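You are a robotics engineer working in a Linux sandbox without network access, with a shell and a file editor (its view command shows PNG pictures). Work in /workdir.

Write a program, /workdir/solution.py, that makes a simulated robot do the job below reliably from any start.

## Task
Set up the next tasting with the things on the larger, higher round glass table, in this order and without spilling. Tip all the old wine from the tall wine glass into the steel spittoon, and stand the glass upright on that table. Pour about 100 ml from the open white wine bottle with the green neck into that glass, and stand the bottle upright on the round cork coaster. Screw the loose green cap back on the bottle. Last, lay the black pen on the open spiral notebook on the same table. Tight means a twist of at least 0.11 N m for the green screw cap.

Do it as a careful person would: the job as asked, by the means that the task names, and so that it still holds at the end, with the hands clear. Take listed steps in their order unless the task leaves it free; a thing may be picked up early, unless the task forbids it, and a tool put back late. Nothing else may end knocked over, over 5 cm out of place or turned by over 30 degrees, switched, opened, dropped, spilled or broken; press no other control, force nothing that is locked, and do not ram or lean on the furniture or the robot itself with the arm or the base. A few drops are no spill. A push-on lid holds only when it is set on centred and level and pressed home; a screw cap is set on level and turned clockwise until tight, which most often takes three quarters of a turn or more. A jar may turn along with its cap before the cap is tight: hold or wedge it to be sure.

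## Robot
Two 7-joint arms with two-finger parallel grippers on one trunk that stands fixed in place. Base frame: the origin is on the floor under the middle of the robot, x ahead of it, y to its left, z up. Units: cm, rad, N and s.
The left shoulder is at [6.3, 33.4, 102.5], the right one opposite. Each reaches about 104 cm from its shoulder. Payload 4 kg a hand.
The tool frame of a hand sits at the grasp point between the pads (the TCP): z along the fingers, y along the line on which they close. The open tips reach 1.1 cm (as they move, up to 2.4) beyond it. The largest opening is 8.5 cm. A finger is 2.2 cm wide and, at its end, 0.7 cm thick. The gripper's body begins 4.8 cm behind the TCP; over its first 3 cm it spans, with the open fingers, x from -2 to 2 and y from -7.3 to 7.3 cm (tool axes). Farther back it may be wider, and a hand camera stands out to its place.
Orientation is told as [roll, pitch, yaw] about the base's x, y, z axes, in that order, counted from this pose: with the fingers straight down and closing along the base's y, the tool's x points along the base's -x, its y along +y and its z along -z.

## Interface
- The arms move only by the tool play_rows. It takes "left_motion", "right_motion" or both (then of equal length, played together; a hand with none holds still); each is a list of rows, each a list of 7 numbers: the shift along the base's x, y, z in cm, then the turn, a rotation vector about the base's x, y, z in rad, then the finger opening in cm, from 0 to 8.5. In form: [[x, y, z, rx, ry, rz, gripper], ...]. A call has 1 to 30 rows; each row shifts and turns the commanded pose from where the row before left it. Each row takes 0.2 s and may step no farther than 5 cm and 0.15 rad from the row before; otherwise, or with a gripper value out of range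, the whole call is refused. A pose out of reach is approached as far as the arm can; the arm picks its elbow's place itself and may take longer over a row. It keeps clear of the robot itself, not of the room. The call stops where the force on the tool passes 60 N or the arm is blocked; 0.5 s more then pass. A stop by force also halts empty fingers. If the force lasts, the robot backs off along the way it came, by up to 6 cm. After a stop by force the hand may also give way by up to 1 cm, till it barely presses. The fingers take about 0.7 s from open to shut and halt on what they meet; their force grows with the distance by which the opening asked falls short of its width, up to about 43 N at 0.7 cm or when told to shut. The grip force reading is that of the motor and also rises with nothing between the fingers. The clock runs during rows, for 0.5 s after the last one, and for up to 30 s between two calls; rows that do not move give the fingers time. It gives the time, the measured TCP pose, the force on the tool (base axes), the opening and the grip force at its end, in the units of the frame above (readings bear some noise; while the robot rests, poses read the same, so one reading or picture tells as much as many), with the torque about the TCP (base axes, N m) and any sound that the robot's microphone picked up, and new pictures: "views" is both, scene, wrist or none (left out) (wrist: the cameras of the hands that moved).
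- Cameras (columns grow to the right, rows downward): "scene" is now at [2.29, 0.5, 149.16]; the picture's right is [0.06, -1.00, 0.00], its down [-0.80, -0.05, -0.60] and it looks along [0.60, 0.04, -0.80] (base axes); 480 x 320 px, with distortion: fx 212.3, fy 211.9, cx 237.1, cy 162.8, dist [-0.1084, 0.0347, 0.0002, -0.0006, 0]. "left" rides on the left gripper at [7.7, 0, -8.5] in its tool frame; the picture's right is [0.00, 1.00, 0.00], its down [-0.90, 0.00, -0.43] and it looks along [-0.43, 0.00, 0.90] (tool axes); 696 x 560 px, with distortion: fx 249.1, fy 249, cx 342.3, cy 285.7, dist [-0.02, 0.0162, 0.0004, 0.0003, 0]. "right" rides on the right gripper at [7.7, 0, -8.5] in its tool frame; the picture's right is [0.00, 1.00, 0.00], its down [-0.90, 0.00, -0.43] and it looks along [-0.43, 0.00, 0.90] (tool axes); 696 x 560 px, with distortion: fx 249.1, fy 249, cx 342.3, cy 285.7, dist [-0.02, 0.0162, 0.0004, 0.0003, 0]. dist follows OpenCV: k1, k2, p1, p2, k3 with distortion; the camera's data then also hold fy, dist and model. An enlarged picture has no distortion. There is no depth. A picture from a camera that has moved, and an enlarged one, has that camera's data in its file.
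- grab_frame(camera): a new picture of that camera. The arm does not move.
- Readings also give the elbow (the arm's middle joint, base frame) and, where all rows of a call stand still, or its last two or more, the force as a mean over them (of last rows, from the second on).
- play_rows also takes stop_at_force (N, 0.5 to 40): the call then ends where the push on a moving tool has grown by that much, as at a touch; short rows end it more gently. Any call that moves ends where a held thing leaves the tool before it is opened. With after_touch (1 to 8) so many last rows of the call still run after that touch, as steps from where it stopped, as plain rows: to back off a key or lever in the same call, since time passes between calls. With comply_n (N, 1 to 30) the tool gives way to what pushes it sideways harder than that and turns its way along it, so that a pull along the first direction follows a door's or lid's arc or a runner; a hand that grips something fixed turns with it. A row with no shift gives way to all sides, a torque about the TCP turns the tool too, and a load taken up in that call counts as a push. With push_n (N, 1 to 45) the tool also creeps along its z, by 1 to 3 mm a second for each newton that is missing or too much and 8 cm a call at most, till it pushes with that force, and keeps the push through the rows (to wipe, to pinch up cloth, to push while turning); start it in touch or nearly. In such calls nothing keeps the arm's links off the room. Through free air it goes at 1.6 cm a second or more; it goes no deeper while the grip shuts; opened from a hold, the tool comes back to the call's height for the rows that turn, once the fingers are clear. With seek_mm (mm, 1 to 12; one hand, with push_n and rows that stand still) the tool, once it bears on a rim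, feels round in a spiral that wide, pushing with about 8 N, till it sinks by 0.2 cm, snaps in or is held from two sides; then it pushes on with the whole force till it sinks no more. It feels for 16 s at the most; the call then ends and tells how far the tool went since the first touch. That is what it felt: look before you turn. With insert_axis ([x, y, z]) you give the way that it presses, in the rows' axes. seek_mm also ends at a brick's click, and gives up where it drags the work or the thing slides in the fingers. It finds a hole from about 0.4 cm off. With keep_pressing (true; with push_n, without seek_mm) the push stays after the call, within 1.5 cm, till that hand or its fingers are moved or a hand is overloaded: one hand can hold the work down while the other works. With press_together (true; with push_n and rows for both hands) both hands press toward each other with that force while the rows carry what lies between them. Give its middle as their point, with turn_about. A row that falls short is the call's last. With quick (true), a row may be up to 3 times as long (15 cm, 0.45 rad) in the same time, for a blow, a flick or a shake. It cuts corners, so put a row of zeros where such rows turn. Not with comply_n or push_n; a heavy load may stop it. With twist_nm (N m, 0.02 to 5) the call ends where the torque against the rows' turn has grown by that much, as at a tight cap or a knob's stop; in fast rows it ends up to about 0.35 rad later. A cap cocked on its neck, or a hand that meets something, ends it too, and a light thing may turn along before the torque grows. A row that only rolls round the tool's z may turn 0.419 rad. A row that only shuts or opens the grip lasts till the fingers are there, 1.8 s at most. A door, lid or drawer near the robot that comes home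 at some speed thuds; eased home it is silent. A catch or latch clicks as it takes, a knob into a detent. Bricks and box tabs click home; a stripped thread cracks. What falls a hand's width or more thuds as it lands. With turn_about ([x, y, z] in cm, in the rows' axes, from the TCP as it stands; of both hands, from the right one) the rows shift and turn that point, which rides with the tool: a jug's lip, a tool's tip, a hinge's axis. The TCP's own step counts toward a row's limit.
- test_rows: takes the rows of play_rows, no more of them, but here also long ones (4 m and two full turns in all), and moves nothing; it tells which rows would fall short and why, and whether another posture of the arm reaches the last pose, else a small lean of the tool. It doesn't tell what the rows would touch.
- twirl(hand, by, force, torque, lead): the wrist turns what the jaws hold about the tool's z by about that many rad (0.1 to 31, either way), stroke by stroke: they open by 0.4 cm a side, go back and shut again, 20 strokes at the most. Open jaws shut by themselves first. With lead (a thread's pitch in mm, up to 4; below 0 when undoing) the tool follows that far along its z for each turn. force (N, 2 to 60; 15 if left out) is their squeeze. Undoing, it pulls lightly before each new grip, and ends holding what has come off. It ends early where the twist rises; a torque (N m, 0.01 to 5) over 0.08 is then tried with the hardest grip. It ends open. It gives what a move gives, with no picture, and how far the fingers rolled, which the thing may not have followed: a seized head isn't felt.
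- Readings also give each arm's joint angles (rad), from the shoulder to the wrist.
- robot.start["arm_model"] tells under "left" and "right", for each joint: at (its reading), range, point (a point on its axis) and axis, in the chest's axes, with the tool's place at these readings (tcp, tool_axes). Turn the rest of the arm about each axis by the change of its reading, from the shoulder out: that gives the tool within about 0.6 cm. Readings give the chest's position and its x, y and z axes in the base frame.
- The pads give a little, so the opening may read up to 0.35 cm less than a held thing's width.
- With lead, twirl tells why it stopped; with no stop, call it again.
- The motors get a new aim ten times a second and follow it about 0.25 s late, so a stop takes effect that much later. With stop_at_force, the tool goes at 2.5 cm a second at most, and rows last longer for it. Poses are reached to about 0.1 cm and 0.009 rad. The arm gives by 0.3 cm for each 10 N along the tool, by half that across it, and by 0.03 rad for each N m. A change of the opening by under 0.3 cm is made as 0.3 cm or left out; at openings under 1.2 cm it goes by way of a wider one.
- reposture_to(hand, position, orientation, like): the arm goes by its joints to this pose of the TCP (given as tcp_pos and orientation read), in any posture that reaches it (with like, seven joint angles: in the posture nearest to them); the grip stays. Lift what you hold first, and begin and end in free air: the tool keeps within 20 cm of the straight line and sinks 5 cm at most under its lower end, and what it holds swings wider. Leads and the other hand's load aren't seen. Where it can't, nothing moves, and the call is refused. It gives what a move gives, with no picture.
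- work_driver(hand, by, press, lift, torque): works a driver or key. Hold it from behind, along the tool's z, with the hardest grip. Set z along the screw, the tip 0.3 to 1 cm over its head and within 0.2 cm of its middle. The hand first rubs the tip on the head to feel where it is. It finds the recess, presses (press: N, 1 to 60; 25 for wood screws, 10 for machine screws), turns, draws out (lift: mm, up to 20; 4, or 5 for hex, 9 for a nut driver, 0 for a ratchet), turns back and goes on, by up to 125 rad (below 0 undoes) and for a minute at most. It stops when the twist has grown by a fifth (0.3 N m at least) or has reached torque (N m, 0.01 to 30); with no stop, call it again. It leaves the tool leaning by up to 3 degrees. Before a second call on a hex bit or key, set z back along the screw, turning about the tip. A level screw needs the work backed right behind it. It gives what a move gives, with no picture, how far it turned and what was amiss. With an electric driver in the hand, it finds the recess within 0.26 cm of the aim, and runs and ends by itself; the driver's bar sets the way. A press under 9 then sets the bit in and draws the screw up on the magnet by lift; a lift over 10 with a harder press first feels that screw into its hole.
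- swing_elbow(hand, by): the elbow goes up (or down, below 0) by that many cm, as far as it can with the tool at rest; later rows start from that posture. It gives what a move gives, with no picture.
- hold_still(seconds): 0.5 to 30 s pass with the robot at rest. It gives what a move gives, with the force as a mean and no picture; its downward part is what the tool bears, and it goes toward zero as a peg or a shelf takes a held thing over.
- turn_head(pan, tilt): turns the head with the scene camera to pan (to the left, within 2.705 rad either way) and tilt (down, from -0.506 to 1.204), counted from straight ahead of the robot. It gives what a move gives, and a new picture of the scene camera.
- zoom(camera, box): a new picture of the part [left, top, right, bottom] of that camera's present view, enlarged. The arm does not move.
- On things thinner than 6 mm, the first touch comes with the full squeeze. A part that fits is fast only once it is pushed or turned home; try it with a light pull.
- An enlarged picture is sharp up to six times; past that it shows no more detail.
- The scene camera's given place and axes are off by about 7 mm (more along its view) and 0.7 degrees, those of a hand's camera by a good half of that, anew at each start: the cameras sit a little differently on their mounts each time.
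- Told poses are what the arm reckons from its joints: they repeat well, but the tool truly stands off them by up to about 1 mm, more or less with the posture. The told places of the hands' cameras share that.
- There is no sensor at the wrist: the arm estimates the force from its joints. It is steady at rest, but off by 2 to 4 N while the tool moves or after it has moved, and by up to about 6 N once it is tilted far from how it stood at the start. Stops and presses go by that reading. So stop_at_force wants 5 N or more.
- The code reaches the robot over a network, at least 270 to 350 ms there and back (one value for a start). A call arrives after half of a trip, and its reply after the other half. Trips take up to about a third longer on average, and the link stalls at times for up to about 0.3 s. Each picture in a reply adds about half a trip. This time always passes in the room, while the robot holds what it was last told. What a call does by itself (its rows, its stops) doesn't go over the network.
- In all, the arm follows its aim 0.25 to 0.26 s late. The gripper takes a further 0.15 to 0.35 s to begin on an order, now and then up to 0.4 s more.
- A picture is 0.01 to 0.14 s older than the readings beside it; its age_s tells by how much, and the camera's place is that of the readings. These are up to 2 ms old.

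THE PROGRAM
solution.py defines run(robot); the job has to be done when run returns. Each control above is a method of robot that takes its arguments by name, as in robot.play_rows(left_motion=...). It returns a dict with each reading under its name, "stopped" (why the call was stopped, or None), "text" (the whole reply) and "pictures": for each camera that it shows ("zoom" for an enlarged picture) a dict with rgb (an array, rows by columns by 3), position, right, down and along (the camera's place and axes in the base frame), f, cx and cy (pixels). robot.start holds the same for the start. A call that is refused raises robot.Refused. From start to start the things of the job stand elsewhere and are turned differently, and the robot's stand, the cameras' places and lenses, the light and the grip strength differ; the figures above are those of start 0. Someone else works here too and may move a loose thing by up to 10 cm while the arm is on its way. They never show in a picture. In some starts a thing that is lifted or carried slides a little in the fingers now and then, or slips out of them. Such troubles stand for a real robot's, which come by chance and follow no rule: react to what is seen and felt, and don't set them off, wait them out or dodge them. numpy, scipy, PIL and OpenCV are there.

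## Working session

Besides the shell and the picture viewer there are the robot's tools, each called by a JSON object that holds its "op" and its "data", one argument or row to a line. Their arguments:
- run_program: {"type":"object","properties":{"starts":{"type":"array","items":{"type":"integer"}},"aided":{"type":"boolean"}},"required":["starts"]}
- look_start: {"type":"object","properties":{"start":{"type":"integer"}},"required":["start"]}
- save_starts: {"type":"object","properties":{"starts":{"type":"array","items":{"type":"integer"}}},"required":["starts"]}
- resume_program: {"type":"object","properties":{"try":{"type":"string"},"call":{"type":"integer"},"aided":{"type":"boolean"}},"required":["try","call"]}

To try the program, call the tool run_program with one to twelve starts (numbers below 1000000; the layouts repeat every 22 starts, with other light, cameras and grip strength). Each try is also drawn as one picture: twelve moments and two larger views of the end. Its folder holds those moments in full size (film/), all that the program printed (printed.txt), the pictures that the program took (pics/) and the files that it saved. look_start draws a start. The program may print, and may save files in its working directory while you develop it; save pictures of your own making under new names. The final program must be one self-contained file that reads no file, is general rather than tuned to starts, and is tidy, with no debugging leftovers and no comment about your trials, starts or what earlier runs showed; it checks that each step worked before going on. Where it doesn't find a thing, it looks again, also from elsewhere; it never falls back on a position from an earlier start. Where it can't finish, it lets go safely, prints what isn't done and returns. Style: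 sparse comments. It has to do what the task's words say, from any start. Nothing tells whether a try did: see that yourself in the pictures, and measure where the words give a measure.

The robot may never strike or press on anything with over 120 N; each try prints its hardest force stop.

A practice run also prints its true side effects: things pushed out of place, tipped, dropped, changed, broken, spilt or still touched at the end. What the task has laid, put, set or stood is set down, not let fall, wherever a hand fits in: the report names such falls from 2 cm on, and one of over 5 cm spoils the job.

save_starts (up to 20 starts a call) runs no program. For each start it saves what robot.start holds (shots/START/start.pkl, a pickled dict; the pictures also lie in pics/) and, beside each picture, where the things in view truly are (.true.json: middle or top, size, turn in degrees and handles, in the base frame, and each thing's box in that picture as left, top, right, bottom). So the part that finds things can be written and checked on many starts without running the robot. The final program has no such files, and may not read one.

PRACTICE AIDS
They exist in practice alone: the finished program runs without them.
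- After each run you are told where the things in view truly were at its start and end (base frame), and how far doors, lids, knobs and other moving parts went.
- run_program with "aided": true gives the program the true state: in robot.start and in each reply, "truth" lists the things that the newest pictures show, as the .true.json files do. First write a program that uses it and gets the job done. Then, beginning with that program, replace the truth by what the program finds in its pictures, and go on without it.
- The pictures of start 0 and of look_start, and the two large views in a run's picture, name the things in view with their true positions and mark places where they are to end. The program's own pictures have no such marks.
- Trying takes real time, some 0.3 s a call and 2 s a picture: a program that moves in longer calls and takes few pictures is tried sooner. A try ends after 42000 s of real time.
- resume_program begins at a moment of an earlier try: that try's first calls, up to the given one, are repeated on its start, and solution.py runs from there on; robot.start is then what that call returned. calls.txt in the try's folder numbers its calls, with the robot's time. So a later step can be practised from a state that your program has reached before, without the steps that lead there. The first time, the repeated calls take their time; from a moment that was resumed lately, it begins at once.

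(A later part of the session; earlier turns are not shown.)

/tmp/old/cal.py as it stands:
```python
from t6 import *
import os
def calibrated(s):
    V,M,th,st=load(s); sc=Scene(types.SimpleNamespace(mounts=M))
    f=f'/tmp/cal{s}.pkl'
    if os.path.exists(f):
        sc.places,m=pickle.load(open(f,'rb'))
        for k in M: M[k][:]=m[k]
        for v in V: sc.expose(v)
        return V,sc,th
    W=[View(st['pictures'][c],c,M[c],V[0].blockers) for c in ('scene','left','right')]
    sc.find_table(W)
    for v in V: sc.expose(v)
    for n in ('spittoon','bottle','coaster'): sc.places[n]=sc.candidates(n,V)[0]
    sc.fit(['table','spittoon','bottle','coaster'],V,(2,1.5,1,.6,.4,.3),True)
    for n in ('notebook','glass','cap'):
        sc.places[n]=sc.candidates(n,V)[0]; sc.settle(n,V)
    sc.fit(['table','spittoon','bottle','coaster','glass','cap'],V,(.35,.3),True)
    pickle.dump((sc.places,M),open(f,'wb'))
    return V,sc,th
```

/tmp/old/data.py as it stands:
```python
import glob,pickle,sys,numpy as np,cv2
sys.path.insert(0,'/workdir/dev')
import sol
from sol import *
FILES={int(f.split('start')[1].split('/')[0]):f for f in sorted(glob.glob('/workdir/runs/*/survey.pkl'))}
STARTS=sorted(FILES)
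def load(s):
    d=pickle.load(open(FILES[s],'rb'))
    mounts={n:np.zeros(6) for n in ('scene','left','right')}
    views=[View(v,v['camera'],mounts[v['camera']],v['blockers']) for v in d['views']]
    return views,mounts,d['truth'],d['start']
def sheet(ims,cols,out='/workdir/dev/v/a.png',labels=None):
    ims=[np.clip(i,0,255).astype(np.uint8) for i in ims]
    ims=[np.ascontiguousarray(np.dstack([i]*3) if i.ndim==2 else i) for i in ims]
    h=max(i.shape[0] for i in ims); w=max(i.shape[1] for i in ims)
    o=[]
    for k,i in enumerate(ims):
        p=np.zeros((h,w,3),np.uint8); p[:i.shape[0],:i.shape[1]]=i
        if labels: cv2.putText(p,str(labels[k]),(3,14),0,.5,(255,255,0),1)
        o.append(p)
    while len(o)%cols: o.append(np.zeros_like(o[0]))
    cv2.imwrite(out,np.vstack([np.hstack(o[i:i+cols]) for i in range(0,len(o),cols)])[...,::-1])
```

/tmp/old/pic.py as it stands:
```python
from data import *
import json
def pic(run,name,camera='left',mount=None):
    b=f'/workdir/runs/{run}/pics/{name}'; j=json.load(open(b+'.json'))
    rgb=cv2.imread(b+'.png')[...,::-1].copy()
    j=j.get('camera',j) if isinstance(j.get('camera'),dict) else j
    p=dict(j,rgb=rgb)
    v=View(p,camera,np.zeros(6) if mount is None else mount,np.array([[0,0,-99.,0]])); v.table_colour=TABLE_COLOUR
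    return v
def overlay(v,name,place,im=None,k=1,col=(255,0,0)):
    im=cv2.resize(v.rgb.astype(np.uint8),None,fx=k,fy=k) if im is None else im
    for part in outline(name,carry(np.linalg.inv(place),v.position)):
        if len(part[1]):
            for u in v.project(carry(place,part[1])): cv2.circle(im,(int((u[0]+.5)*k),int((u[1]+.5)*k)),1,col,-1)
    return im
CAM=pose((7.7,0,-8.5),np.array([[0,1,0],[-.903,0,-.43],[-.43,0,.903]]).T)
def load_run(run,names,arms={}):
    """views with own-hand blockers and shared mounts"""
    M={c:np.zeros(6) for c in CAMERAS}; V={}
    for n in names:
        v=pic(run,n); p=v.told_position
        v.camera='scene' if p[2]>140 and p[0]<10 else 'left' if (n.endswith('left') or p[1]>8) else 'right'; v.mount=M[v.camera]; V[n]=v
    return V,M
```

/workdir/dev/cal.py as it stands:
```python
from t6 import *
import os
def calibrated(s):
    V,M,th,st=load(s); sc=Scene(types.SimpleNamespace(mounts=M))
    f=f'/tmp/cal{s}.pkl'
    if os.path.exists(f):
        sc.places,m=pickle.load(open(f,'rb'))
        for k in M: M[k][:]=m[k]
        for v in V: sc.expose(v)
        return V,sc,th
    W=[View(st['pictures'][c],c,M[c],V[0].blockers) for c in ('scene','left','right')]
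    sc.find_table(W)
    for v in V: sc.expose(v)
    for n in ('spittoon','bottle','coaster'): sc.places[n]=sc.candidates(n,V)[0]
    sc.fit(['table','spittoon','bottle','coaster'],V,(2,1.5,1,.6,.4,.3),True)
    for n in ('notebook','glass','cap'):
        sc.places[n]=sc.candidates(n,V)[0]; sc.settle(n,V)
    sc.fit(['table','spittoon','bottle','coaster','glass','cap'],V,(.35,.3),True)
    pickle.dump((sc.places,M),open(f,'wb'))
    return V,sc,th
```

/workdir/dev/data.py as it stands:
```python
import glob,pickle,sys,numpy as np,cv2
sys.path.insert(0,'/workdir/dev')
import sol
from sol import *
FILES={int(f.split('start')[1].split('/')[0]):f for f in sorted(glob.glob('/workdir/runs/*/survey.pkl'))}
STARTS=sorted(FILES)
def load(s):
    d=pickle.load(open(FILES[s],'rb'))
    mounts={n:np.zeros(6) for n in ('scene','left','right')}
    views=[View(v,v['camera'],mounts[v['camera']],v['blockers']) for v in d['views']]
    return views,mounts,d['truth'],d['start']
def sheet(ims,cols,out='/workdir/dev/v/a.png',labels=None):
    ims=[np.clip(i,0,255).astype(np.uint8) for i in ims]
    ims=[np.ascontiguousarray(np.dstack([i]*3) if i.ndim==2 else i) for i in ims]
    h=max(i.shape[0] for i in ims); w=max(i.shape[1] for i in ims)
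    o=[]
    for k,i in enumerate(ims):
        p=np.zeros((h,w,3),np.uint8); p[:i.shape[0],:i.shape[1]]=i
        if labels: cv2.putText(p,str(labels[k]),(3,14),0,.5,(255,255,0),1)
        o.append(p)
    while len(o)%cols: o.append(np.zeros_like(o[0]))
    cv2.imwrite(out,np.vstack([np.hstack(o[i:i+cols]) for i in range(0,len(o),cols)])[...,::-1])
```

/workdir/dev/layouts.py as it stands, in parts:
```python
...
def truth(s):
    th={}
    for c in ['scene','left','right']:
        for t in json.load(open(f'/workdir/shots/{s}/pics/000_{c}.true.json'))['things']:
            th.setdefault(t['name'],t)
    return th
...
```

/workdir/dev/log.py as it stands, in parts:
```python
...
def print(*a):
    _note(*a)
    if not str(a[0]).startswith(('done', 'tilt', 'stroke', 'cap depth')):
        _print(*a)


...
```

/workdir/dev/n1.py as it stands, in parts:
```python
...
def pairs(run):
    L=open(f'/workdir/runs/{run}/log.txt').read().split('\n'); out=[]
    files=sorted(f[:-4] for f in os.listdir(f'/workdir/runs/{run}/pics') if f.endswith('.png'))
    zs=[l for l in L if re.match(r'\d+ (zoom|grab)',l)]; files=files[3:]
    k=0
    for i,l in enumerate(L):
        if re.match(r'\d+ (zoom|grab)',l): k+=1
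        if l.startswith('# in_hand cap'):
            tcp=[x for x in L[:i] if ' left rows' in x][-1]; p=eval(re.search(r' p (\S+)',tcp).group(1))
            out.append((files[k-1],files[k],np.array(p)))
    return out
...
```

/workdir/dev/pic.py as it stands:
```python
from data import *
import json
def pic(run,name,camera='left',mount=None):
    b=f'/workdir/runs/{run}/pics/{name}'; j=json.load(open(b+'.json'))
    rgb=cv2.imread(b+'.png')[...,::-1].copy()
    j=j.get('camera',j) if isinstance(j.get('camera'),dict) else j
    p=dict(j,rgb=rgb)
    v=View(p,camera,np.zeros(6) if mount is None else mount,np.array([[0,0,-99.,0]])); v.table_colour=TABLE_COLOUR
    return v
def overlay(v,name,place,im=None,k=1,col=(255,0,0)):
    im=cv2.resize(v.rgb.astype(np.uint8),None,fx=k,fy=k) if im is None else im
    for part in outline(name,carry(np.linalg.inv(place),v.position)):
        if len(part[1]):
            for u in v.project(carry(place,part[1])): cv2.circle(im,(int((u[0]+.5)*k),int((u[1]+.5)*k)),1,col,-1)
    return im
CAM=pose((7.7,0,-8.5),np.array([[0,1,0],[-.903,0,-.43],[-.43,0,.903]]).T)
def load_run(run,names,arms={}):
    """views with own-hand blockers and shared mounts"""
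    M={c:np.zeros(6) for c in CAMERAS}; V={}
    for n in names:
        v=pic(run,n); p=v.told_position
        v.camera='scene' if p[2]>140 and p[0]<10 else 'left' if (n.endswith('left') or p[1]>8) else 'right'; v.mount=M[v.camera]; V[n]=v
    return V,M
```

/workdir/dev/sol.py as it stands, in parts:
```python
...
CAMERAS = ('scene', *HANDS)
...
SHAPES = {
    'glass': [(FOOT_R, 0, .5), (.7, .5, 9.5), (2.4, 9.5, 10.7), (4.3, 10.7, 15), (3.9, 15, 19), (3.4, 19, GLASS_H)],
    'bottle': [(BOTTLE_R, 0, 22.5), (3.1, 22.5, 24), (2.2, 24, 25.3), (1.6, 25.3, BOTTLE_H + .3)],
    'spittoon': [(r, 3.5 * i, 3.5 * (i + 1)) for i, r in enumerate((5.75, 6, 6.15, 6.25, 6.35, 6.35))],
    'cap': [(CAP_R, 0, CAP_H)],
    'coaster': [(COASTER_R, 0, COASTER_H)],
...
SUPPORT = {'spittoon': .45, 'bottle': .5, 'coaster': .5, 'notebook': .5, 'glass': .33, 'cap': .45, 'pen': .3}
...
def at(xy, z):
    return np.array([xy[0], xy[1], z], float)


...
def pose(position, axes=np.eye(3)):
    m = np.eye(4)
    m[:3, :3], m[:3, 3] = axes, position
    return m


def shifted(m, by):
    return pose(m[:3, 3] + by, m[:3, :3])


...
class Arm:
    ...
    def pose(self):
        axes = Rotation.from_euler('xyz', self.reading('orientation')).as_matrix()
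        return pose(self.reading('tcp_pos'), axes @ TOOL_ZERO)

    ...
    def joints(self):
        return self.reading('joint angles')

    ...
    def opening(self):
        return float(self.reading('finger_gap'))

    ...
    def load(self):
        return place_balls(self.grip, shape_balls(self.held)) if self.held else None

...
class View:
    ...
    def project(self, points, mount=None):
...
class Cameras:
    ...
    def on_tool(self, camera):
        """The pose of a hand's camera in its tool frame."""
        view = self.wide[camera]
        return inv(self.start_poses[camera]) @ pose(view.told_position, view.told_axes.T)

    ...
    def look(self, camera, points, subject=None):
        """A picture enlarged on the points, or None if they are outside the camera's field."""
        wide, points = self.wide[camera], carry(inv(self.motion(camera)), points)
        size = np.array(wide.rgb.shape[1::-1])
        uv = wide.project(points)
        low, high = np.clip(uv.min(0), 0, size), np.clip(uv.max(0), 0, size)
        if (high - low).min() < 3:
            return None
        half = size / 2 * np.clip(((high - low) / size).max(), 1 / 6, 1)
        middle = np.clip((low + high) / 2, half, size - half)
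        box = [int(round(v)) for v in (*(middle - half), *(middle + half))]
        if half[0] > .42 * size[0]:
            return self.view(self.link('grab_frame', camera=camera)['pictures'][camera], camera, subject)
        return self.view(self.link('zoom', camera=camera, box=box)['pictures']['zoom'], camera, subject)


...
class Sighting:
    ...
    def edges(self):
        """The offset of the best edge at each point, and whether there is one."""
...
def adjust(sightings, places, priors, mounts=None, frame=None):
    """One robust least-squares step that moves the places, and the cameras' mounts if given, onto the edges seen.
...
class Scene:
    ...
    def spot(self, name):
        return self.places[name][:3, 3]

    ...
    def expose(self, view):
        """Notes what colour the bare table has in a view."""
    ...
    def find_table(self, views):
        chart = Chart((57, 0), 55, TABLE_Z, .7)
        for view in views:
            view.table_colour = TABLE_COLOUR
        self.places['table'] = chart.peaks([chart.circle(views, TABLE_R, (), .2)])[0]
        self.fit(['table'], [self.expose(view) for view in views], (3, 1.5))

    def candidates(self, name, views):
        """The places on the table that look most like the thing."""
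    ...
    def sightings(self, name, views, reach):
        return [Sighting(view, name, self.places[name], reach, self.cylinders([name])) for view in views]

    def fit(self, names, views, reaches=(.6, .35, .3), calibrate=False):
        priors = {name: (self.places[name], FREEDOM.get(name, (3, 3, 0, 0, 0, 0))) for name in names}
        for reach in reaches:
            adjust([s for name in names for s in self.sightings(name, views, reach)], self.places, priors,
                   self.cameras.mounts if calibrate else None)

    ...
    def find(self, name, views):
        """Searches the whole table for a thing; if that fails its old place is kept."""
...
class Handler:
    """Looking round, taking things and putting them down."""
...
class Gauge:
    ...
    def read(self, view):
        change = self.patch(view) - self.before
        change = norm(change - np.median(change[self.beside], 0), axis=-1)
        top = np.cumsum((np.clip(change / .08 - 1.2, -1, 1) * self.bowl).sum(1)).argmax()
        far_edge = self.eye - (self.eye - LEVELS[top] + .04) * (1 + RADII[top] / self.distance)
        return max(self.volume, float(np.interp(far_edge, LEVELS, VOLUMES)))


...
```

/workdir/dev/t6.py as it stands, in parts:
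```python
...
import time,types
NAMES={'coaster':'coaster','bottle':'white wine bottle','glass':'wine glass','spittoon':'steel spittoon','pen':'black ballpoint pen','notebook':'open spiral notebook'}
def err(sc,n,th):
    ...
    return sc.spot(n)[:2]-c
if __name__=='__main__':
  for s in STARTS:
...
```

```bash
cd /workdir; cat > dev/rep.py <<'E'
"""Replays a run's survey offline."""
from pic import *
import re,types,ast,os,time
from t6 import err
def truth(s):
    th={}
    for c in CAMERAS:
        j=json.load(open(f'/workdir/shots/{s}/pics/000_{c}.true.json'))
        for t in (j['things'] if isinstance(j,dict) else j): th[t['name']]=t
    return th
def survey_views(run):
    s=int(run.split('start')[1]); st=pickle.load(open(f'/workdir/shots/{s}/start.pkl','rb'))
    robot=types.SimpleNamespace(start=st); job=Handler(robot)
    names=sorted(f[:-4] for f in os.listdir(f'/workdir/runs/{run}/pics') if f.endswith('.png') and not f.startswith('000'))
    def view(n,c):
        b=f'/workdir/runs/{run}/pics/{n}'; j=json.load(open(b+'.json')); j['rgb']=cv2.imread(b+'.png')[...,::-1].copy()
        return job.cameras.view(j,c)
    V=[view(n,c) for n,c in zip(names[:3],CAMERAS)]
    r=dict(st); k=0
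    for line in open(f'/workdir/runs/{run}/log.txt'):
        if ' zoom ' in line or 'grab_frame' in line:
            k+=1
            if k==4: break
        m=re.search(r'(left|right) rows \d+ p (\S+) o (\S+) f \S+ m \S+ g (\S+) q (\S+)',line)
        if m:
            h=m[1]
            for key,g in (('tcp_pos',2),('orientation',3),('finger_gap',4),('joint angles',5)): r[f'{h}_{key}']=ast.literal_eval(m[g])
    job.link.readings=r
    V+=[view(n,c) for n,c in zip(names[3:6],CAMERAS)]
    return job,V,truth(s)
def survey(job,V):
    sc=job.scene; L=['spittoon','bottle','coaster']
    sc.find_table(list(job.cameras.wide.values()))
    for v in V: sc.expose(v)
    for n in L: sc.places[n]=sc.candidates(n,V)[0]
    sc.fit(['table',*L],V,(2,1.5,1,.6,.4,.3),calibrate=True)
    missing=[n for n in SUPPORT if not sc.find(n,V)]
    sc.fit([n for n in ('table',*SHAPES) if n not in missing],V,(.35,.3),calibrate=True)
    return missing
def errs(sc,th): return ' '.join(f'{n[:3]}{err(sc,n,th).round(2)}' for n in sc.places)
if __name__=='__main__':
    for run in sys.argv[1:]:
        job,V,th=survey_views(run); print(run,survey(job,V),errs(job.scene,th))
        for c,m in job.cameras.mounts.items(): print('  ',c,m[:3].round(2),np.degrees(m[3:]).round(2))
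        ims=[]
        for v in V:
            im=None
            for n in ('table',*SHAPES): im=overlay(v,n,job.scene.places[n],im,1.5 if v.camera=='scene' else 1)if v.camera!='scene' else overlay(v,n,job.scene.places[n],im,1.45)
            ims.append(im)
        sheet(ims,3)
E
cd dev; python3 rep.py 022_start89 022_start98 022_start108 022_start109; python3 - <<'E'
import json
for t in json.load(open('/workdir/shots/109/pics/000_scene.true.json'))['things'] if isinstance(json.load(open('/workdir/shots/109/pics/000_scene.true.json')),dict) else json.load(open('/workdir/shots/109/pics/000_scene.true.json')): print(t)
E
```

```text
022_start89 [] tab[ 0.15 -0.08] spi[ 0.11 -0.13] bot[0.2  0.04] coa[ 0.19 -0.05] not[-0.06  0.29] gla[-0.01 -0.05] cap[ 0.21 -0.04] pen[nan nan]
   scene [ 0.01  0.12 -0.52] [-0.24 -0.48  0.39]
   left [ 0.28 -0.14 -0.58] [-0.34  0.22  0.37]
   right [-0.05 -0.21 -0.35] [-0.45 -0.11  0.57]
022_start98 [] tab[-0.06 -0.12] spi[-0.13 -0.16] bot[ 0.   -0.06] coa[-0.05 -0.09] not[-0.06 -0.05] gla[-0.08 -0.08] cap[-0.06 -0.08] pen[-0.26 -0.54]
   scene [ 0.32 -0.41 -0.35] [-0.33  0.35 -0.  ]
   left [ 0.3  -0.16  0.25] [-0.29 -0.36  0.01]
   right [ 0.42 -0.03  0.03] [-0.36  0.4   0.09]
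022_start108 [] tab[ 0.  -0.2] spi[-0.02 -0.21] bot[ 0.05 -0.13] coa[-0.   -0.14] not[-0.23  0.1 ] gla[-0.01 -0.23] cap[ 0.04 -0.16] pen[0.48 0.87]
   scene [ 0.41 -0.19  0.09] [ 0.16  0.66 -0.32]
   left [ 0.32 -0.08 -0.12] [-0.06 -0.37  0.22]
   right [ 0.41 -0.1  -0.  ] [ 0.23 -0.15  0.33]
022_start109 [] tab[ 0.42 -0.21] spi[ 0.35 -0.17] bot[0.59 0.01] coa[0.43 0.02] not[-0.48  0.52] gla[0.15 0.08] cap[ 0.62 -0.12] pen[ 0.61 -1.07]
   scene [ 0.05 -0.09  1.34] [0.49 0.14 0.21]
   left [-0.08 -0.16  0.81] [-0.45 -0.18  0.37]
   right [ 0.33 -0.28  0.74] [ 0.16 -0.56  0.48]
{'name': 'wine glass', 'centre': [49.7, -6.3, 77.4], 'size': [8.6, 8.4, 22.9], 'yaw': -85.0, 'tilt': 0, 'foot_top_z': [66.0, 88.9], 'box': [306, 201, 346, 252]}
{'name': 'steel spittoon', 'centre': [65.0, 1.0, 76.4], 'size': [12.7, 12.7, 20.8], 'yaw': -90.0, 'tilt': 0, 'foot_top_z': [66.0, 86.8], 'box': [296, 158, 340, 215]}
{'name': 'high glass table', 'top': [65.0, 10.0, 66.0], 'size': [38.3, 38.3], 'yaw': -90.0}
{'name': 'white wine bottle', 'centre': [52.9, 22.5, 81.7], 'size': [7.2, 7.2, 31.4], 'yaw': -75.0, 'tilt': 0, 'foot_top_z': [66.0, 97.4], 'box': [242, 149, 264, 214]}
{'name': 'coaster', 'centre': [48.8, 8.8, 66.3], 'size': [10.0, 10.0, 0.6], 'yaw': -14.0, 'tilt': 0, 'foot_top_z': [66.0, 66.6], 'box': [265, 216, 292, 240]}
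{'name': 'black ballpoint pen', 'centre': [59.9, -5.9, 66.6], 'size': [1.2, 14.0, 1.4], 'yaw': 24.0, 'tilt': 23, 'foot_top_z': [65.8, 67.5]}
{'name': 'open spiral notebook', 'centre': [82.5, 20.1, 66.6], 'size': [16.2, 21.2, 1.3], 'yaw': -78.0, 'tilt': 0, 'foot_top_z': [66.0, 67.3], 'box': [261, 143, 298, 182]}
```

View /workdir/dev/v/a.png

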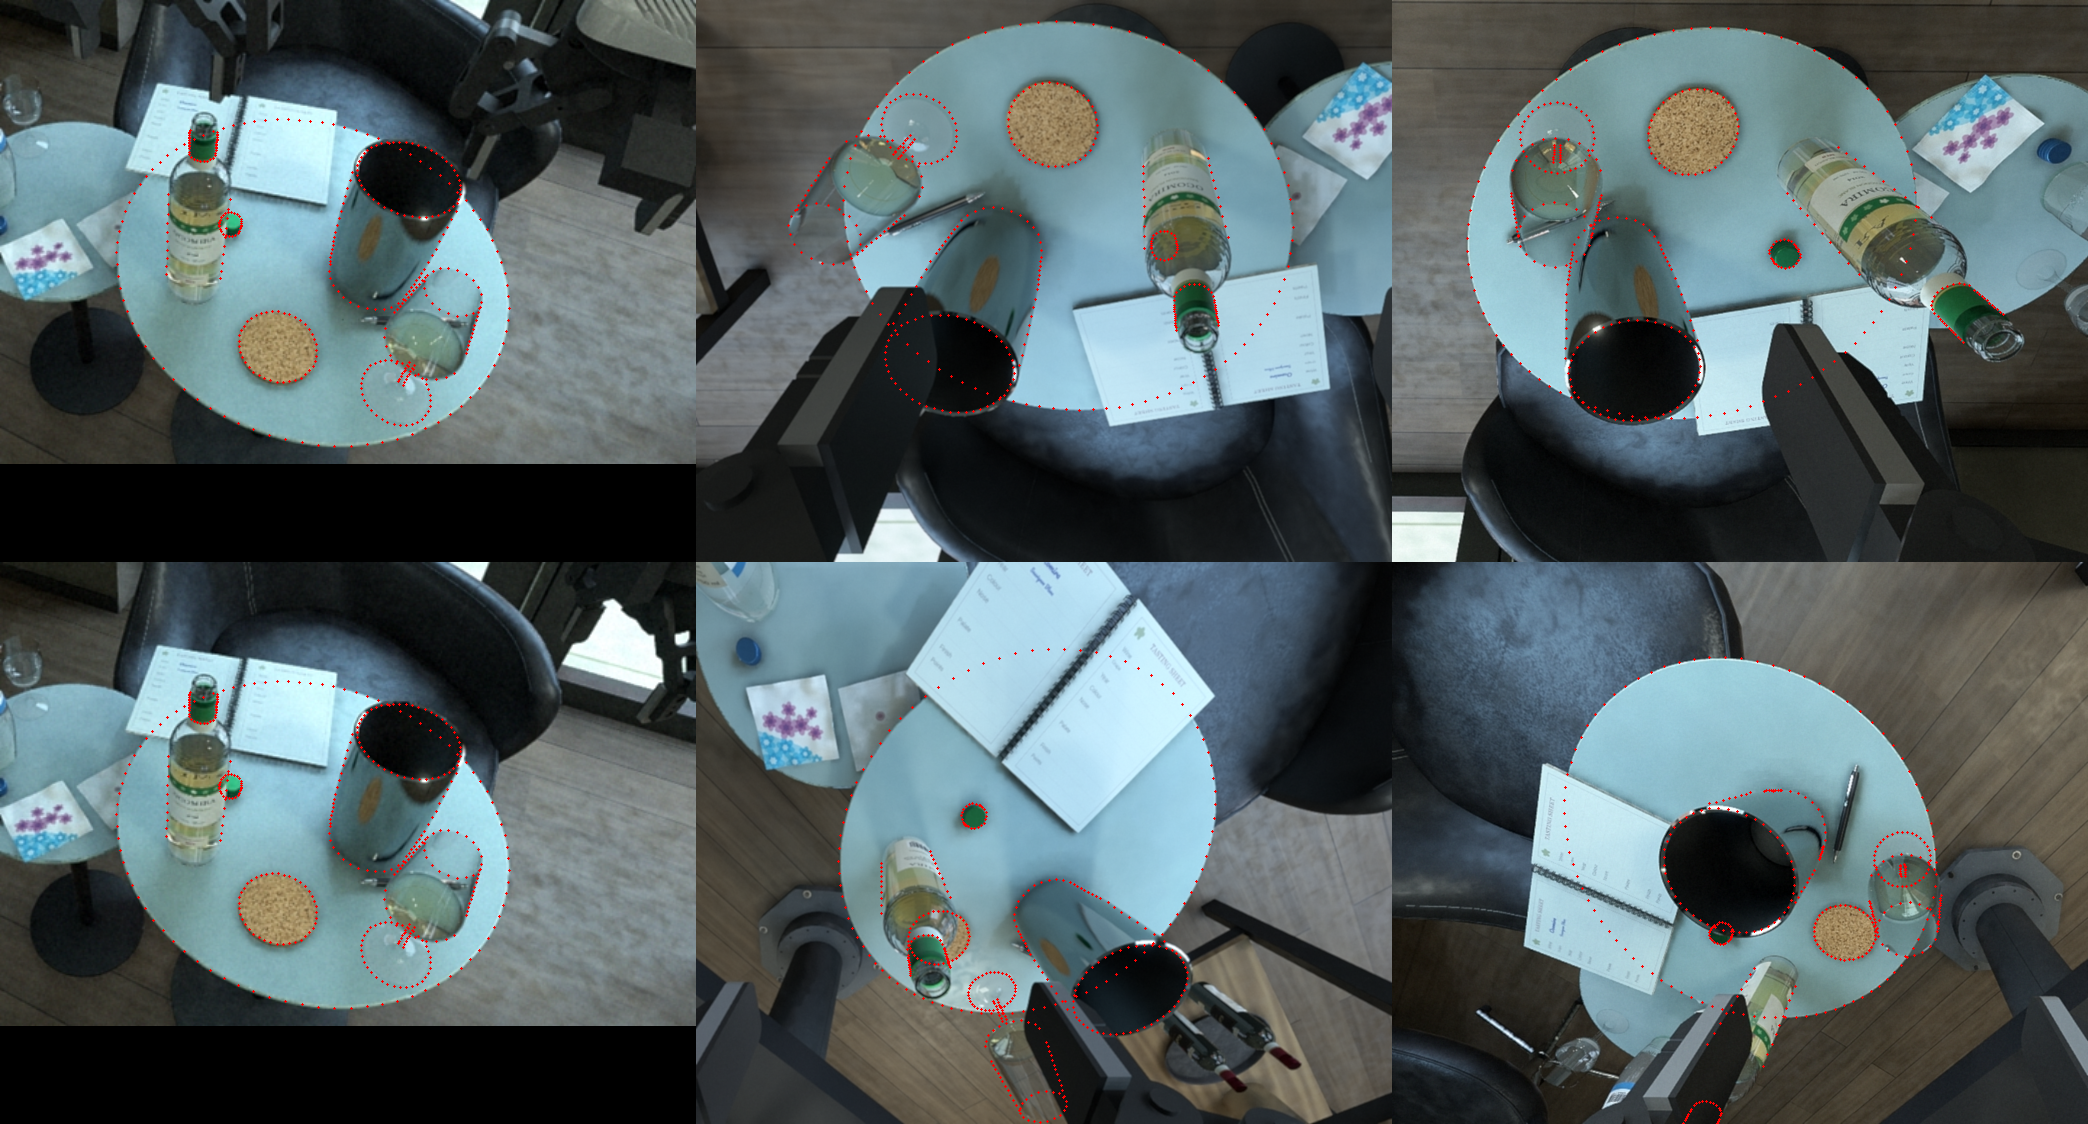

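```bash
cd /workdir/dev; cat > z1.py <<'E'
from rep import *
from cal import calibrated
for s in STARTS:
    V,sc,th=calibrated(s); st=load(s)[3]; M=sc.cameras.mounts
    print(s,len(V),[round(M[c][2],2) for c in CAMERAS],th['high glass table']['top'],th['high glass table']['size'],st['chest position'],[round(st['pictures'][c]['f'],1) for c in CAMERAS], err(sc,'coaster',th).round(2), err(sc,'bottle',th).round(2))
for s in (89,98,108,109):
    st=pickle.load(open(f'/workdir/shots/{s}/start.pkl','rb')); th=truth(s)
    print(s,th['high glass table'],st['chest position'],[round(st['pictures'][c]['f'],1) for c in CAMERAS],st['left_tcp_pos'],st['head pan, tilt'])
E
time python3 z1.py
```

```text
22 8 [np.float64(-1.14), np.float64(-1.01), np.float64(-0.28)] [65.0, -5.0, 66.0] [38.3, 38.3] [-0.0, -0.01, 102.47] [240.5, 249.1, 249.1] [-0.06 -0.03] [-0.03 -0.06]
23 8 [np.float64(-1.88), np.float64(-0.43), np.float64(-0.81)] [60.0, 0.0, 66.0] [38.3, 38.3] [-0.01, -0.02, 102.5] [209.9, 249.1, 249.1] [-0.21 -0.04] [-0.21 -0.07]
24 8 [np.float64(-1.26), np.float64(0.07), np.float64(-0.6)] [65.0, 5.0, 66.0] [38.3, 38.3] [-0.02, 0.02, 102.5] [225.2, 249.1, 249.1] [ 0.12 -0.09] [ 0.11 -0.09]
25 8 [np.float64(1.0), np.float64(0.42), np.float64(-0.0)] [65.0, 5.0, 66.0] [38.3, 38.3] [0.01, -0.0, 102.45] [227.6, 249.1, 249.1] [-0.22 -0.11] [-0.22 -0.04]
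26 8 [np.float64(0.35), np.float64(-0.15), np.float64(-0.17)] [60.0, 10.0, 66.0] [38.3, 38.3] [0.01, 0.0, 102.46] [232.9, 249.1, 249.1] [0.05 0.02] [-0.04 -0.1 ]
27 8 [np.float64(-0.25), np.float64(0.25), np.float64(-1.32)] [55.0, 0.0, 66.0] [38.3, 38.3] [0.01, -0.01, 102.48] [214.4, 249.1, 249.1] [-0.12 -0.12] [-0.2  -0.09]
28 8 [np.float64(-0.05), np.float64(0.3), np.float64(0.87)] [65.0, -5.0, 66.0] [38.3, 38.3] [-0.0, 0.0, 102.49] [233.1, 249.1, 249.1] [-0.03  0.07] [-0.04  0.12]
29 8 [np.float64(0.2), np.float64(-0.2), np.float64(-0.47)] [60.0, 5.0, 66.0] [38.3, 38.3] [-0.0, 0.02, 102.48] [215.9, 249.1, 249.1] [-0.04 -0.03] [-0.14 -0.01]
30 8 [np.float64(0.34), np.float64(0.09), np.float64(-0.66)] [50.0, 0.0, 66.0] [38.3, 38.3] [0.0, -0.01, 102.49] [216.1, 249.1, 249.1] [ 0.15 -0.07] [ 0.05 -0.1 ]
31 8 [np.float64(-0.23), np.float64(0.14), np.float64(-0.32)] [50.0, 5.0, 66.0] [38.3, 38.3] [-0.01, 0.02, 102.47] [245.5, 249.1, 249.1] [0.01 0.07] [-0.05  0.04]
32 8 [np.float64(0.16), np.float64(0.3), np.float64(0.45)] [50.0, 0.0, 66.0] [38.3, 38.3] [0.0, 0.0, 102.49] [242.2, 249.1, 249.1] [ 0.05 -0.04] [-0.05  0.02]
33 8 [np.float64(0.08), np.float64(-0.33), np.float64(0.72)] [55.0, -10.0, 66.0] [38.3, 38.3] [-0.0, 0.01, 102.5] [209.4, 249.1, 249.1] [0.14 0.04] [ 0.11 -0.06]
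34 8 [np.float64(-0.45), np.float64(0.33), np.float64(-0.59)] [60.0, -5.0, 66.0] [38.3, 38.3] [0.0, 0.01, 102.49] [224.6, 249.1, 249.1] [ 0.12 -0.13] [ 0.07 -0.2 ]
35 8 [np.float64(0.37), np.float64(-0.22), np.float64(-0.1)] [50.0, 5.0, 66.0] [38.3, 38.3] [0.02, 0.0, 102.47] [219.4, 249.1, 249.1] [ 0.16 -0.05] [ 0.02 -0.11]
36 8 [np.float64(0.89), np.float64(-0.09), np.float64(-0.38)] [65.0, 0.0, 66.0] [38.3, 38.3] [-0.02, 0.01, 102.48] [274.1, 249.1, 249.1] [-0.04  0.04] [-0.04  0.09]
37 8 [np.float64(-1.19), np.float64(-0.5), np.float64(-0.3)] [60.0, -5.0, 66.0] [38.3, 38.3] [-0.0, -0.02, 102.49] [235.6, 249.1, 249.1] [-0.08 -0.12] [-0.12 -0.08]
38 8 [np.float64(0.3), np.float64(-0.96), np.float64(0.44)] [55.0, 0.0, 66.0] [38.3, 38.3] [-0.01, -0.0, 102.48] [258.7, 249.1, 249.1] [-0.    0.03] [-0.11  0.08]
39 8 [np.float64(-0.32), np.float64(-0.48), np.float64(0.34)] [60.0, 0.0, 66.0] [38.3, 38.3] [-0.0, -0.02, 102.48] [226.0, 249.1, 249.1] [-0.06 -0.16] [-0.12 -0.08]
41 8 [np.float64(0.15), np.float64(-0.09), np.float64(-0.03)] [55.0, -5.0, 66.0] [38.3, 38.3] [0.0, 0.02, 102.47] [212.5, 249.1, 249.1] [ 0.16 -0.31] [ 0.13 -0.15]
42 8 [np.float64(-0.08), np.float64(0.28), np.float64(-0.48)] [55.0, 0.0, 66.0] [38.3, 38.3] [-0.01, 0.0, 102.48] [222.6, 249.1, 249.1] [ 0.04 -0.12] [ 0.02 -0.12]
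43 8 [np.float64(-1.02), np.float64(-0.14), np.float64(0.38)] [65.0, 10.0, 66.0] [38.3, 38.3] [0.01, 0.01, 102.49] [251.8, 249.1, 249.1] [ 0.03 -0.11] [-0.02 -0.14]
89 {'name': 'high glass table', 'top': [60.0, 0.0, 66.0], 'size': [38.3, 38.3], 'yaw': -90.0} [0.02, 0.01, 102.48] [262.0, 249.1, 249.1] [34.88, 14.24, 118.31] [0.063, 0.81]
98 {'name': 'high glass table', 'top': [50.0, 0.0, 66.0], 'size': [38.3, 38.3], 'yaw': -90.0} [0.0, 0.01, 102.47] [217.2, 249.1, 249.1] [35.79, 11.51, 118.33] [-0.281, 1.014]
108 {'name': 'high glass table', 'top': [55.0, 0.0, 66.0], 'size': [38.3, 38.3], 'yaw': -90.0} [-0.0, 0.01, 102.47] [214.6, 249.1, 249.1] [32.23, 19.39, 124.1] [-0.236, 0.853]
109 {'name': 'high glass table', 'top': [65.0, 10.0, 66.0], 'size': [38.3, 38.3], 'yaw': -90.0} [-0.01, 0.0, 102.48] [237.2, 249.1, 249.1] [32.74, 18.5, 122.05] [0.454, 0.824]
real	0m1.445s
user	0m1.334s
sys	0m0.278s
```

```bash
cd /workdir/dev; cat > z2.py <<'E'
from rep import *
def resid(sc,V,names):
    for v in V:
        o=f'{v.camera:6}'
        for n in names:
            s=sc.sightings(n,[v],.5)[0]; off,f=s.edges()
            if f.sum()>8:
                N=s.normals[f]; e1,e2=v.told_axes[0],v.told_axes[1]
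                A=np.column_stack([N@e1,N@e2,np.ones(len(N))]); w=np.ones(len(N))
                for _ in range(5):
                    x=np.linalg.lstsq(A*w[:,None],off[f]*w,rcond=1e-2)[0]; w=1/np.sqrt(1+((off[f]-A@x)/.08)**2)
                o+=f' {n[:3]} {f.sum():3d} {x[0]:+.2f} {x[1]:+.2f} {x[2]:+.2f} |'
            else: o+=' '*27+'|'
        print(o)
run=sys.argv[1]
job,V,th=survey_views(run); survey(job,V); sc=job.scene
names=['table','spittoon','bottle','coaster','glass','cap']
print(errs(sc,th)); resid(sc,V,names)
for n in names: sc.places[n]=shifted(sc.places[n],-at(err(sc,n,th),0))
pri={n:(sc.places[n],(.03,.03,0,0,0,0)) for n in names}
for r in (1,.8,.6,.4,.3,.3): adjust([s for n in names for s in sc.sightings(n,V,r)],sc.places,pri,job.cameras.mounts)
print(errs(sc,th)); resid(sc,V,names)
for c,m in job.cameras.mounts.items(): print('  ',c,m[:3].round(2),np.degrees(m[3:]).round(2))
sc.fit(names,V,(.35,.3,.3,.3),True); print(errs(sc,th))
for c,m in job.cameras.mounts.items(): print('  ',c,m[:3].round(2),np.degrees(m[3:]).round(2))
E
python3 z2.py 022_start109
```

```text
tab[ 0.42 -0.21] spi[ 0.35 -0.17] bot[0.59 0.01] coa[0.43 0.02] not[-0.48  0.52] gla[0.15 0.08] cap[ 0.62 -0.12] pen[ 0.61 -1.07]
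scene  tab  58 -0.00 +0.03 -0.01 | spi  71 +0.02 -0.02 -0.01 | bot  55 -0.02 +0.05 -0.04 | coa  37 -0.00 -0.02 -0.01 | gla  82 +0.03 +0.02 -0.02 | cap  15 +0.06 +0.04 -0.10 |
left   tab  46 -0.04 +0.00 -0.01 | spi  57 +0.02 -0.04 -0.00 | bot  49 -0.05 -0.26 -0.03 | coa  35 -0.16 -0.04 -0.02 | gla  68 -0.04 +0.04 -0.06 |                           |
right  tab  55 -0.00 -0.03 +0.01 | spi  68 -0.03 +0.00 +0.02 | bot  55 +0.04 -0.01 -0.04 | coa  40 +0.05 -0.04 -0.02 | gla  85 -0.02 -0.02 -0.05 | cap  27 +0.01 +0.02 -0.04 |
scene  tab  60 +0.00 +0.04 -0.01 | spi  72 +0.01 -0.02 -0.01 | bot  55 -0.02 +0.04 -0.04 | coa  38 -0.00 -0.02 -0.02 | gla  85 +0.03 +0.02 -0.02 | cap  14 +0.06 +0.05 -0.09 |
left   tab  45 +0.21 -0.09 -0.08 | spi  64 +0.07 -0.08 +0.01 | bot  46 -0.00 -0.00 -0.03 |                           | gla  34 +0.09 -0.16 -0.13 | cap  25 -0.02 +0.09 -0.07 |
right  tab  54 -0.05 +0.01 -0.03 | spi  85 +0.03 +0.08 -0.01 | bot  13 -0.03 -0.02 -0.03 | coa  30 -0.10 +0.05 -0.03 | gla  78 -0.02 +0.04 +0.01 | cap  11 -0.05 +0.05 -0.08 |
tab[ 0.01 -0.  ] spi[0.04 0.01] bot[0.02 0.03] coa[0.03 0.  ] not[-0.48  0.52] gla[0.03 0.03] cap[-0.    0.01] pen[ 0.61 -1.07]
scene  tab  59 +0.03 +0.04 -0.01 | spi  71 +0.02 -0.04 -0.02 | bot  56 -0.02 +0.03 -0.04 | coa  39 +0.01 -0.03 -0.01 | gla  83 +0.00 +0.03 -0.02 | cap  15 +0.03 +0.01 -0.09 |
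left   tab  46 -0.01 -0.04 -0.02 | spi  56 -0.01 +0.03 -0.01 | bot  52 -0.00 -0.03 -0.04 | coa  40 -0.00 -0.01 -0.01 | gla  79 -0.08 +0.08 -0.05 |                           |
right  tab  55 -0.02 -0.03 -0.07 | spi  73 +0.05 +0.02 -0.00 | bot  54 -0.01 -0.07 -0.06 | coa  40 +0.01 +0.01 -0.03 | gla  89 +0.05 +0.01 -0.06 | cap  28 -0.00 -0.02 -0.04 |
scene  tab  60 +0.03 +0.04 -0.01 | spi  71 +0.02 -0.04 -0.02 | bot  55 -0.01 +0.03 -0.04 | coa  39 +0.01 -0.03 -0.02 | gla  91 +0.00 +0.03 -0.03 | cap  15 +0.06 +0.03 -0.10 |
left   tab  10 +0.45 +0.02 +0.18 | spi  30 +0.42 -0.08 +0.16 | bot  21 +0.28 -0.30 -0.17 |                           | gla  27 +0.12 -0.05 +0.13 |                           |
right  tab  53 -0.29 -0.20 -0.01 | spi  83 -0.11 -0.03 +0.00 | bot  11 -0.15 -0.08 +0.00 | coa  21 -0.18 -0.12 -0.04 | gla  81 -0.05 -0.06 -0.05 |                           |
   scene [0.52 0.19 0.99] [ 0.4  -0.4  -0.35]
   left [-0.29 -0.08  0.35] [-0.11  0.16  0.31]
   right [ 0.27 -0.22  0.83] [ 0.33 -0.38 -0.43]
tab[0.16 0.07] spi[0.16 0.1 ] bot[0.21 0.2 ] coa[0.2  0.11] not[-0.48  0.52] gla[0.17 0.13] cap[0.25 0.19] pen[ 0.61 -1.07]
   scene [0.4 0.  1. ] [ 0.4  -0.36 -0.33]
   left [-0.12  0.04  0.34] [-0.12  0.1   0.25]
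   right [ 0.06 -0.23  0.71] [ 0.18 -0.16 -0.34]
```

```bash
cd /workdir/dev; cat > z3.py <<'E'
from rep import *
from cal import calibrated
import copy
names=['table','spittoon','bottle','coaster','glass','cap']
def per_view(sc,V,th):
    for n in names:
        e=err(sc,n,th)
        if np.isfinite(e).all() and norm(e)<1.5: sc.places[n]=shifted(sc.places[n],-at(e,0))
    base=dict(sc.places); out=[]
    for v in V:
        v.mount=v.mount.copy(); M={v.camera:v.mount}; sc.places=dict(base)
        pri={n:(sc.places[n],(.02,.02,0,0,0,0)) for n in names}
        for r in (1.5,1.2,1,.8,.6,.4,.3,.3): adjust([s for n in names for s in sc.sightings(n,[v],r)],sc.places,pri,M)
        out.append(v.mount)
    sc.places=base
    return out
def shift_of(v,m,P):
    """where on the table a point appears to move"""
    from scipy.optimize import least_squares
    uv=v.project(P,m)
    return least_squares(lambda d:v.project(P+at(d,0),np.zeros(6))-uv,[0,0]).x
if __name__=='__main__':
  for run in sys.argv[1:]:
    job,V,th=survey_views(run); survey(job,V); sc=job.scene
    M=per_view(sc,V,th); print(run)
    for v,m in zip(V,M): print(f'  {v.camera:6}',m[:3].round(2),np.degrees(m[3:]).round(2), v.told_position.round(1), 'px shift at T', (v.project(sc.spot('table'),m)-v.project(sc.spot('table'),np.zeros(6)))/v.focal*57.3)
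E
python3 z3.py 022_start109 022_start89 022_start98 022_start108; head -12 ../runs/022_start109/log.txt | cut -c1-330
```

```text
022_start109
  scene  [0.52 0.16 0.98] [ 0.38 -0.39 -0.3 ] [  2.    3.7 150. ] px shift at T [0.1990776 0.4473722]
  left   [-0.34 -0.12  0.3 ] [-0.13  0.2   0.34] [ 25.2  18.5 130.5] px shift at T [0.07126386 0.02518394]
  right  [-0.05 -0.32  0.73] [ 0.26 -0.17 -0.38] [ 29.5  -5.8 126.8] px shift at T [0.31812719 0.66635969]
  scene  [0.51 0.2  0.96] [ 0.41 -0.39 -0.31] [  2.    3.7 150. ] px shift at T [0.20099463 0.45610871]
  left   [-0.43  0.15  0.5 ] [-0.46 -0.47  0.13] [ 61.   36.9 119.5] px shift at T [ 1.17064915 -0.75083574]
  right  [ 0.17 -0.27  0.65] [ 0.09 -0.02 -0.29] [ 60.8 -16.9 119.5] px shift at T [-0.36361087  0.18292699]
022_start89
  scene  [ 0.18  0.16 -0.54] [-0.3  -0.66  0.12] [  3.    0.5 150.1] px shift at T [ 0.56878866 -0.45096037]
  left   [ 0.21 -0.28 -0.64] [-0.25  0.33 -0.05] [ 27.3  14.2 126.7] px shift at T [-0.41000407 -0.05175414]
  right  [-0.18 -0.19 -0.31] [-0.41  0.05  0.13] [ 27.  -14.8 126.8] px shift at T [ 0.04450939 -0.29797562]
  scene  [ 0.16  0.17 -0.54] [-0.3  -0.65  0.12] [  3.    0.5 150.1] px shift at T [ 0.56596638 -0.45176861]
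  left   [ 0.04 -0.02 -0.53] [-0.34  0.32  0.16] [ 56.2  26.4 119.4] px shift at T [-0.59004488 -0.30044862]
  right  [-0.02 -0.08 -0.37] [-0.32 -0.01  0.12] [ 56.2 -27.4 119.5] px shift at T [ 0.13538013 -0.15096943]
022_start98
  scene  [ 0.27 -0.35 -0.29] [-0.26  0.3  -0.09] [  1.4  -2.  148.5] px shift at T [-0.44350305 -0.07243332]
  left   [ 0.37 -0.14  0.18] [-0.32 -0.26 -0.18] [ 28.1  11.4 126.8] px shift at T [-0.08034223 -0.23526973]
  right  [ 0.43 -0.02  0.02] [-0.43  0.48 -0.01] [ 27.4 -13.7 126.8] px shift at T [-0.86710928 -0.40871475]
  scene  [ 0.29 -0.35 -0.3 ] [-0.27  0.29 -0.06] [  1.4  -2.  148.5] px shift at T [-0.44211269 -0.07328465]
  left   [ 0.16 -0.08  0.27] [-0.07 -0.24 -0.  ] [ 45.6  26.7 119.4] px shift at T [ 0.21889949 -0.0379328 ]
  right  [ 0.2   0.01 -0.02] [-0.24  0.56 -0.19] [ 45.7 -27.1 119.4] px shift at T [-0.81668906 -0.34998531]
022_start108
  scene  [ 0.35 -0.17  0.14] [ 0.16  0.56 -0.42] [  2.5  -1.9 149.7] px shift at T [-0.877219    0.23012965]
  left   [ 0.33 -0.17 -0.27] [-0.08 -0.2   0.02] [ 24.6  19.3 132.6] px shift at T [0.00829895 0.05574264]
  right  [ 0.31 -0.03  0.07] [0.24 0.1  0.11] [ 27.7 -13.1 126.8] px shift at T [-0.36569828  0.24088714]
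  scene  [ 0.35 -0.16  0.14] [ 0.16  0.57 -0.39] [  2.5  -1.9 149.7] px shift at T [-0.87956504  0.2291318 ]
  left   [ 0.13 -0.1  -0.1 ] [ 0.02 -0.29  0.13] [ 51.2  26.4 119.4] px shift at T [0.14298026 0.08354825]
  right  [ 0.23 -0.06  0.03] [ 0.23 -0.03  0.06] [ 51.2 -27.3 119.5] px shift at T [-0.21079017  0.31269819]
1 zoom cpu 0.1 wall 0.8 t 0.0  {'camera': 'scene', 'box': [187, 114, 408, 261]}
2 zoom cpu 0.0 wall 1.5 t 0.0  {'camera': 'left', 'box': [163, 211, 447, 440]}
3 zoom cpu 0.0 wall 1.3 t 0.0  {'camera': 'right', 'box': [268, 195, 577, 444]}
4 play_rows cpu 0.0 wall 6.4 t 8.5 left rows 30 p [53.07,27.81,113.23] o [0.0,-0.0,-2.86] f [2.5,-1.2,0.7] m [0.05,0.47,-0.04] g 8.53 q [0.45,0.42,0.61,1.1,-0.24,1.69,-0.2] {}
5 play_rows cpu 0.0 wall 2.2 t 10.6 left rows 6 p [55.89,31.06,111.0] o [0.0,-0.0,-2.27] f [2.1,-0.9,1.4] m [-0.05,0.16,0.03] g 8.53 q [0.43,0.51,0.75,1.08,-0.34,1.67,-0.65] {}
6 play_rows cpu 0.0 wall 6.7 t 17.5 right rows 30 p [53.24,-9.65,112.29] o [-0.01,-0.0,2.86] f [1.6,0.4,-3.3] m [-0.08,0.18,-0.05] g 8.53 q [0.74,0.57,0.64,0.9,-0.34,1.76,-0.53] {}
7 play_rows cpu 0.0 wall 2.2 t 19.6 right rows 6 p [55.85,-11.04,110.97] o [-0.0,0.0,2.27] f [0.5,0.0,-1.7] m [0.0,0.09,-0.14] g 8.53 q [0.72,0.63,0.74,0.87,-0.42,1.76,-1.04] {}
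8 zoom cpu 0.0 wall 0.9 t 19.6  {'camera': 'scene', 'box': [187, 114, 408, 261]}
9 zoom cpu 0.0 wall 1.3 t 19.6  {'camera': 'left', 'box': [220, 42, 696, 424]}
10 zoom cpu 0.0 wall 1.4 t 19.6  {'camera': 'right', 'box': [0, 43, 474, 425]}
# done survey 19.6 
# done clear_coaster 19.6 
```

```bash
cd /workdir/dev; cat > z4.py <<'E'
from z3 import *
job,V,th=survey_views('022_start109'); survey(job,V); sc=job.scene
M=per_view(sc,V,th); ims=[]
for i,j in ((4,1),(4,4)):
    v=V[i]; v.mount=M[j]; im=None
    for n in names: im=overlay(v,n,sc.places[n],im,1.6)
    ims.append(im[80:,150:1000])
sheet(ims,2)
for n in ('002','003','011','012','015','016','029','030'):
    print(n,open(f'/workdir/runs/022_start109/pics/{n}_zoom.json').read().strip())
print(job.left.pose@job.cameras.on_tool('left'))
E
python3 z4.py
```

```text
002 {"position": [25.19, 18.53, 130.5], "right": [-0.0035, 1.0, -0.0047], "down": [0.9009, 0.0052, 0.4341], "along": [0.434, -0.0027, -0.9009], "f": 606.7, "cx": 439.8, "cy": 183.6, "age_s": 0.054}
003 {"position": [29.52, -5.84, 126.84], "right": [-0.0012, 1.0, 0.0017], "down": [0.9017, 0.0004, 0.4323], "along": [0.4323, 0.002, -0.9017], "f": 558.7, "cx": 167.6, "cy": 204.5, "age_s": 0.018}
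011 {"position": [60.97, 36.91, 119.47], "right": [0.7637, -0.6455, 0.0031], "down": [-0.5833, -0.688, 0.4318], "along": [-0.2766, -0.3316, -0.902], "f": 365.1, "cx": 185.0, "cy": 358.0, "age_s": 0.037}
012 {"position": [60.81, -16.89, 119.5], "right": [-0.7651, -0.6438, -0.0043], "down": [-0.583, 0.6902, 0.4286], "along": [-0.273, 0.3305, -0.9034], "f": 364.8, "cx": 497.2, "cy": 356.7, "age_s": 0.03}
015 {"position": [60.97, 36.91, 119.47], "right": [0.7637, -0.6456, 0.0032], "down": [-0.5834, -0.6879, 0.4318], "along": [-0.2765, -0.3316, -0.902], "f": 350.9, "cx": 205.0, "cy": 367.3, "age_s": 0.028}
016 {"position": [60.81, -16.89, 119.5], "right": [-0.7652, -0.6438, -0.0042], "down": [-0.583, 0.6902, 0.4286], "along": [-0.273, 0.3305, -0.9034], "f": 355.7, "cx": 483.4, "cy": 357.5, "age_s": 0.022}
029 {"position": [2.04, 3.72, 149.97], "right": [0.438, -0.899, 0.0], "down": [-0.66, -0.3215, -0.679], "along": [0.6104, 0.2974, -0.7341], "f": 476.6, "cx": 105.3, "cy": 101.9, "age_s": 0.05}
030 {"position": [40.57, 36.06, 114.34], "right": [-0.7557, -0.5898, -0.2847], "down": [-0.1017, 0.5352, -0.8385], "along": [0.647, -0.6048, -0.4644], "f": 427.2, "cx": 238.6, "cy": 90.7, "age_s": 0.04}
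[[ 7.65579483e-01 -5.80203810e-01 -2.77941710e-01  6.07461786e+01]
 [-6.43341279e-01 -6.90289217e-01 -3.31078233e-01  3.68187444e+01]
 [ 2.32686733e-04  4.32278078e-01 -9.01740323e-01  1.19465240e+02]
 [ 0.00000000e+00  0.00000000e+00  0.00000000e+00  1.00000000e+00]]
```

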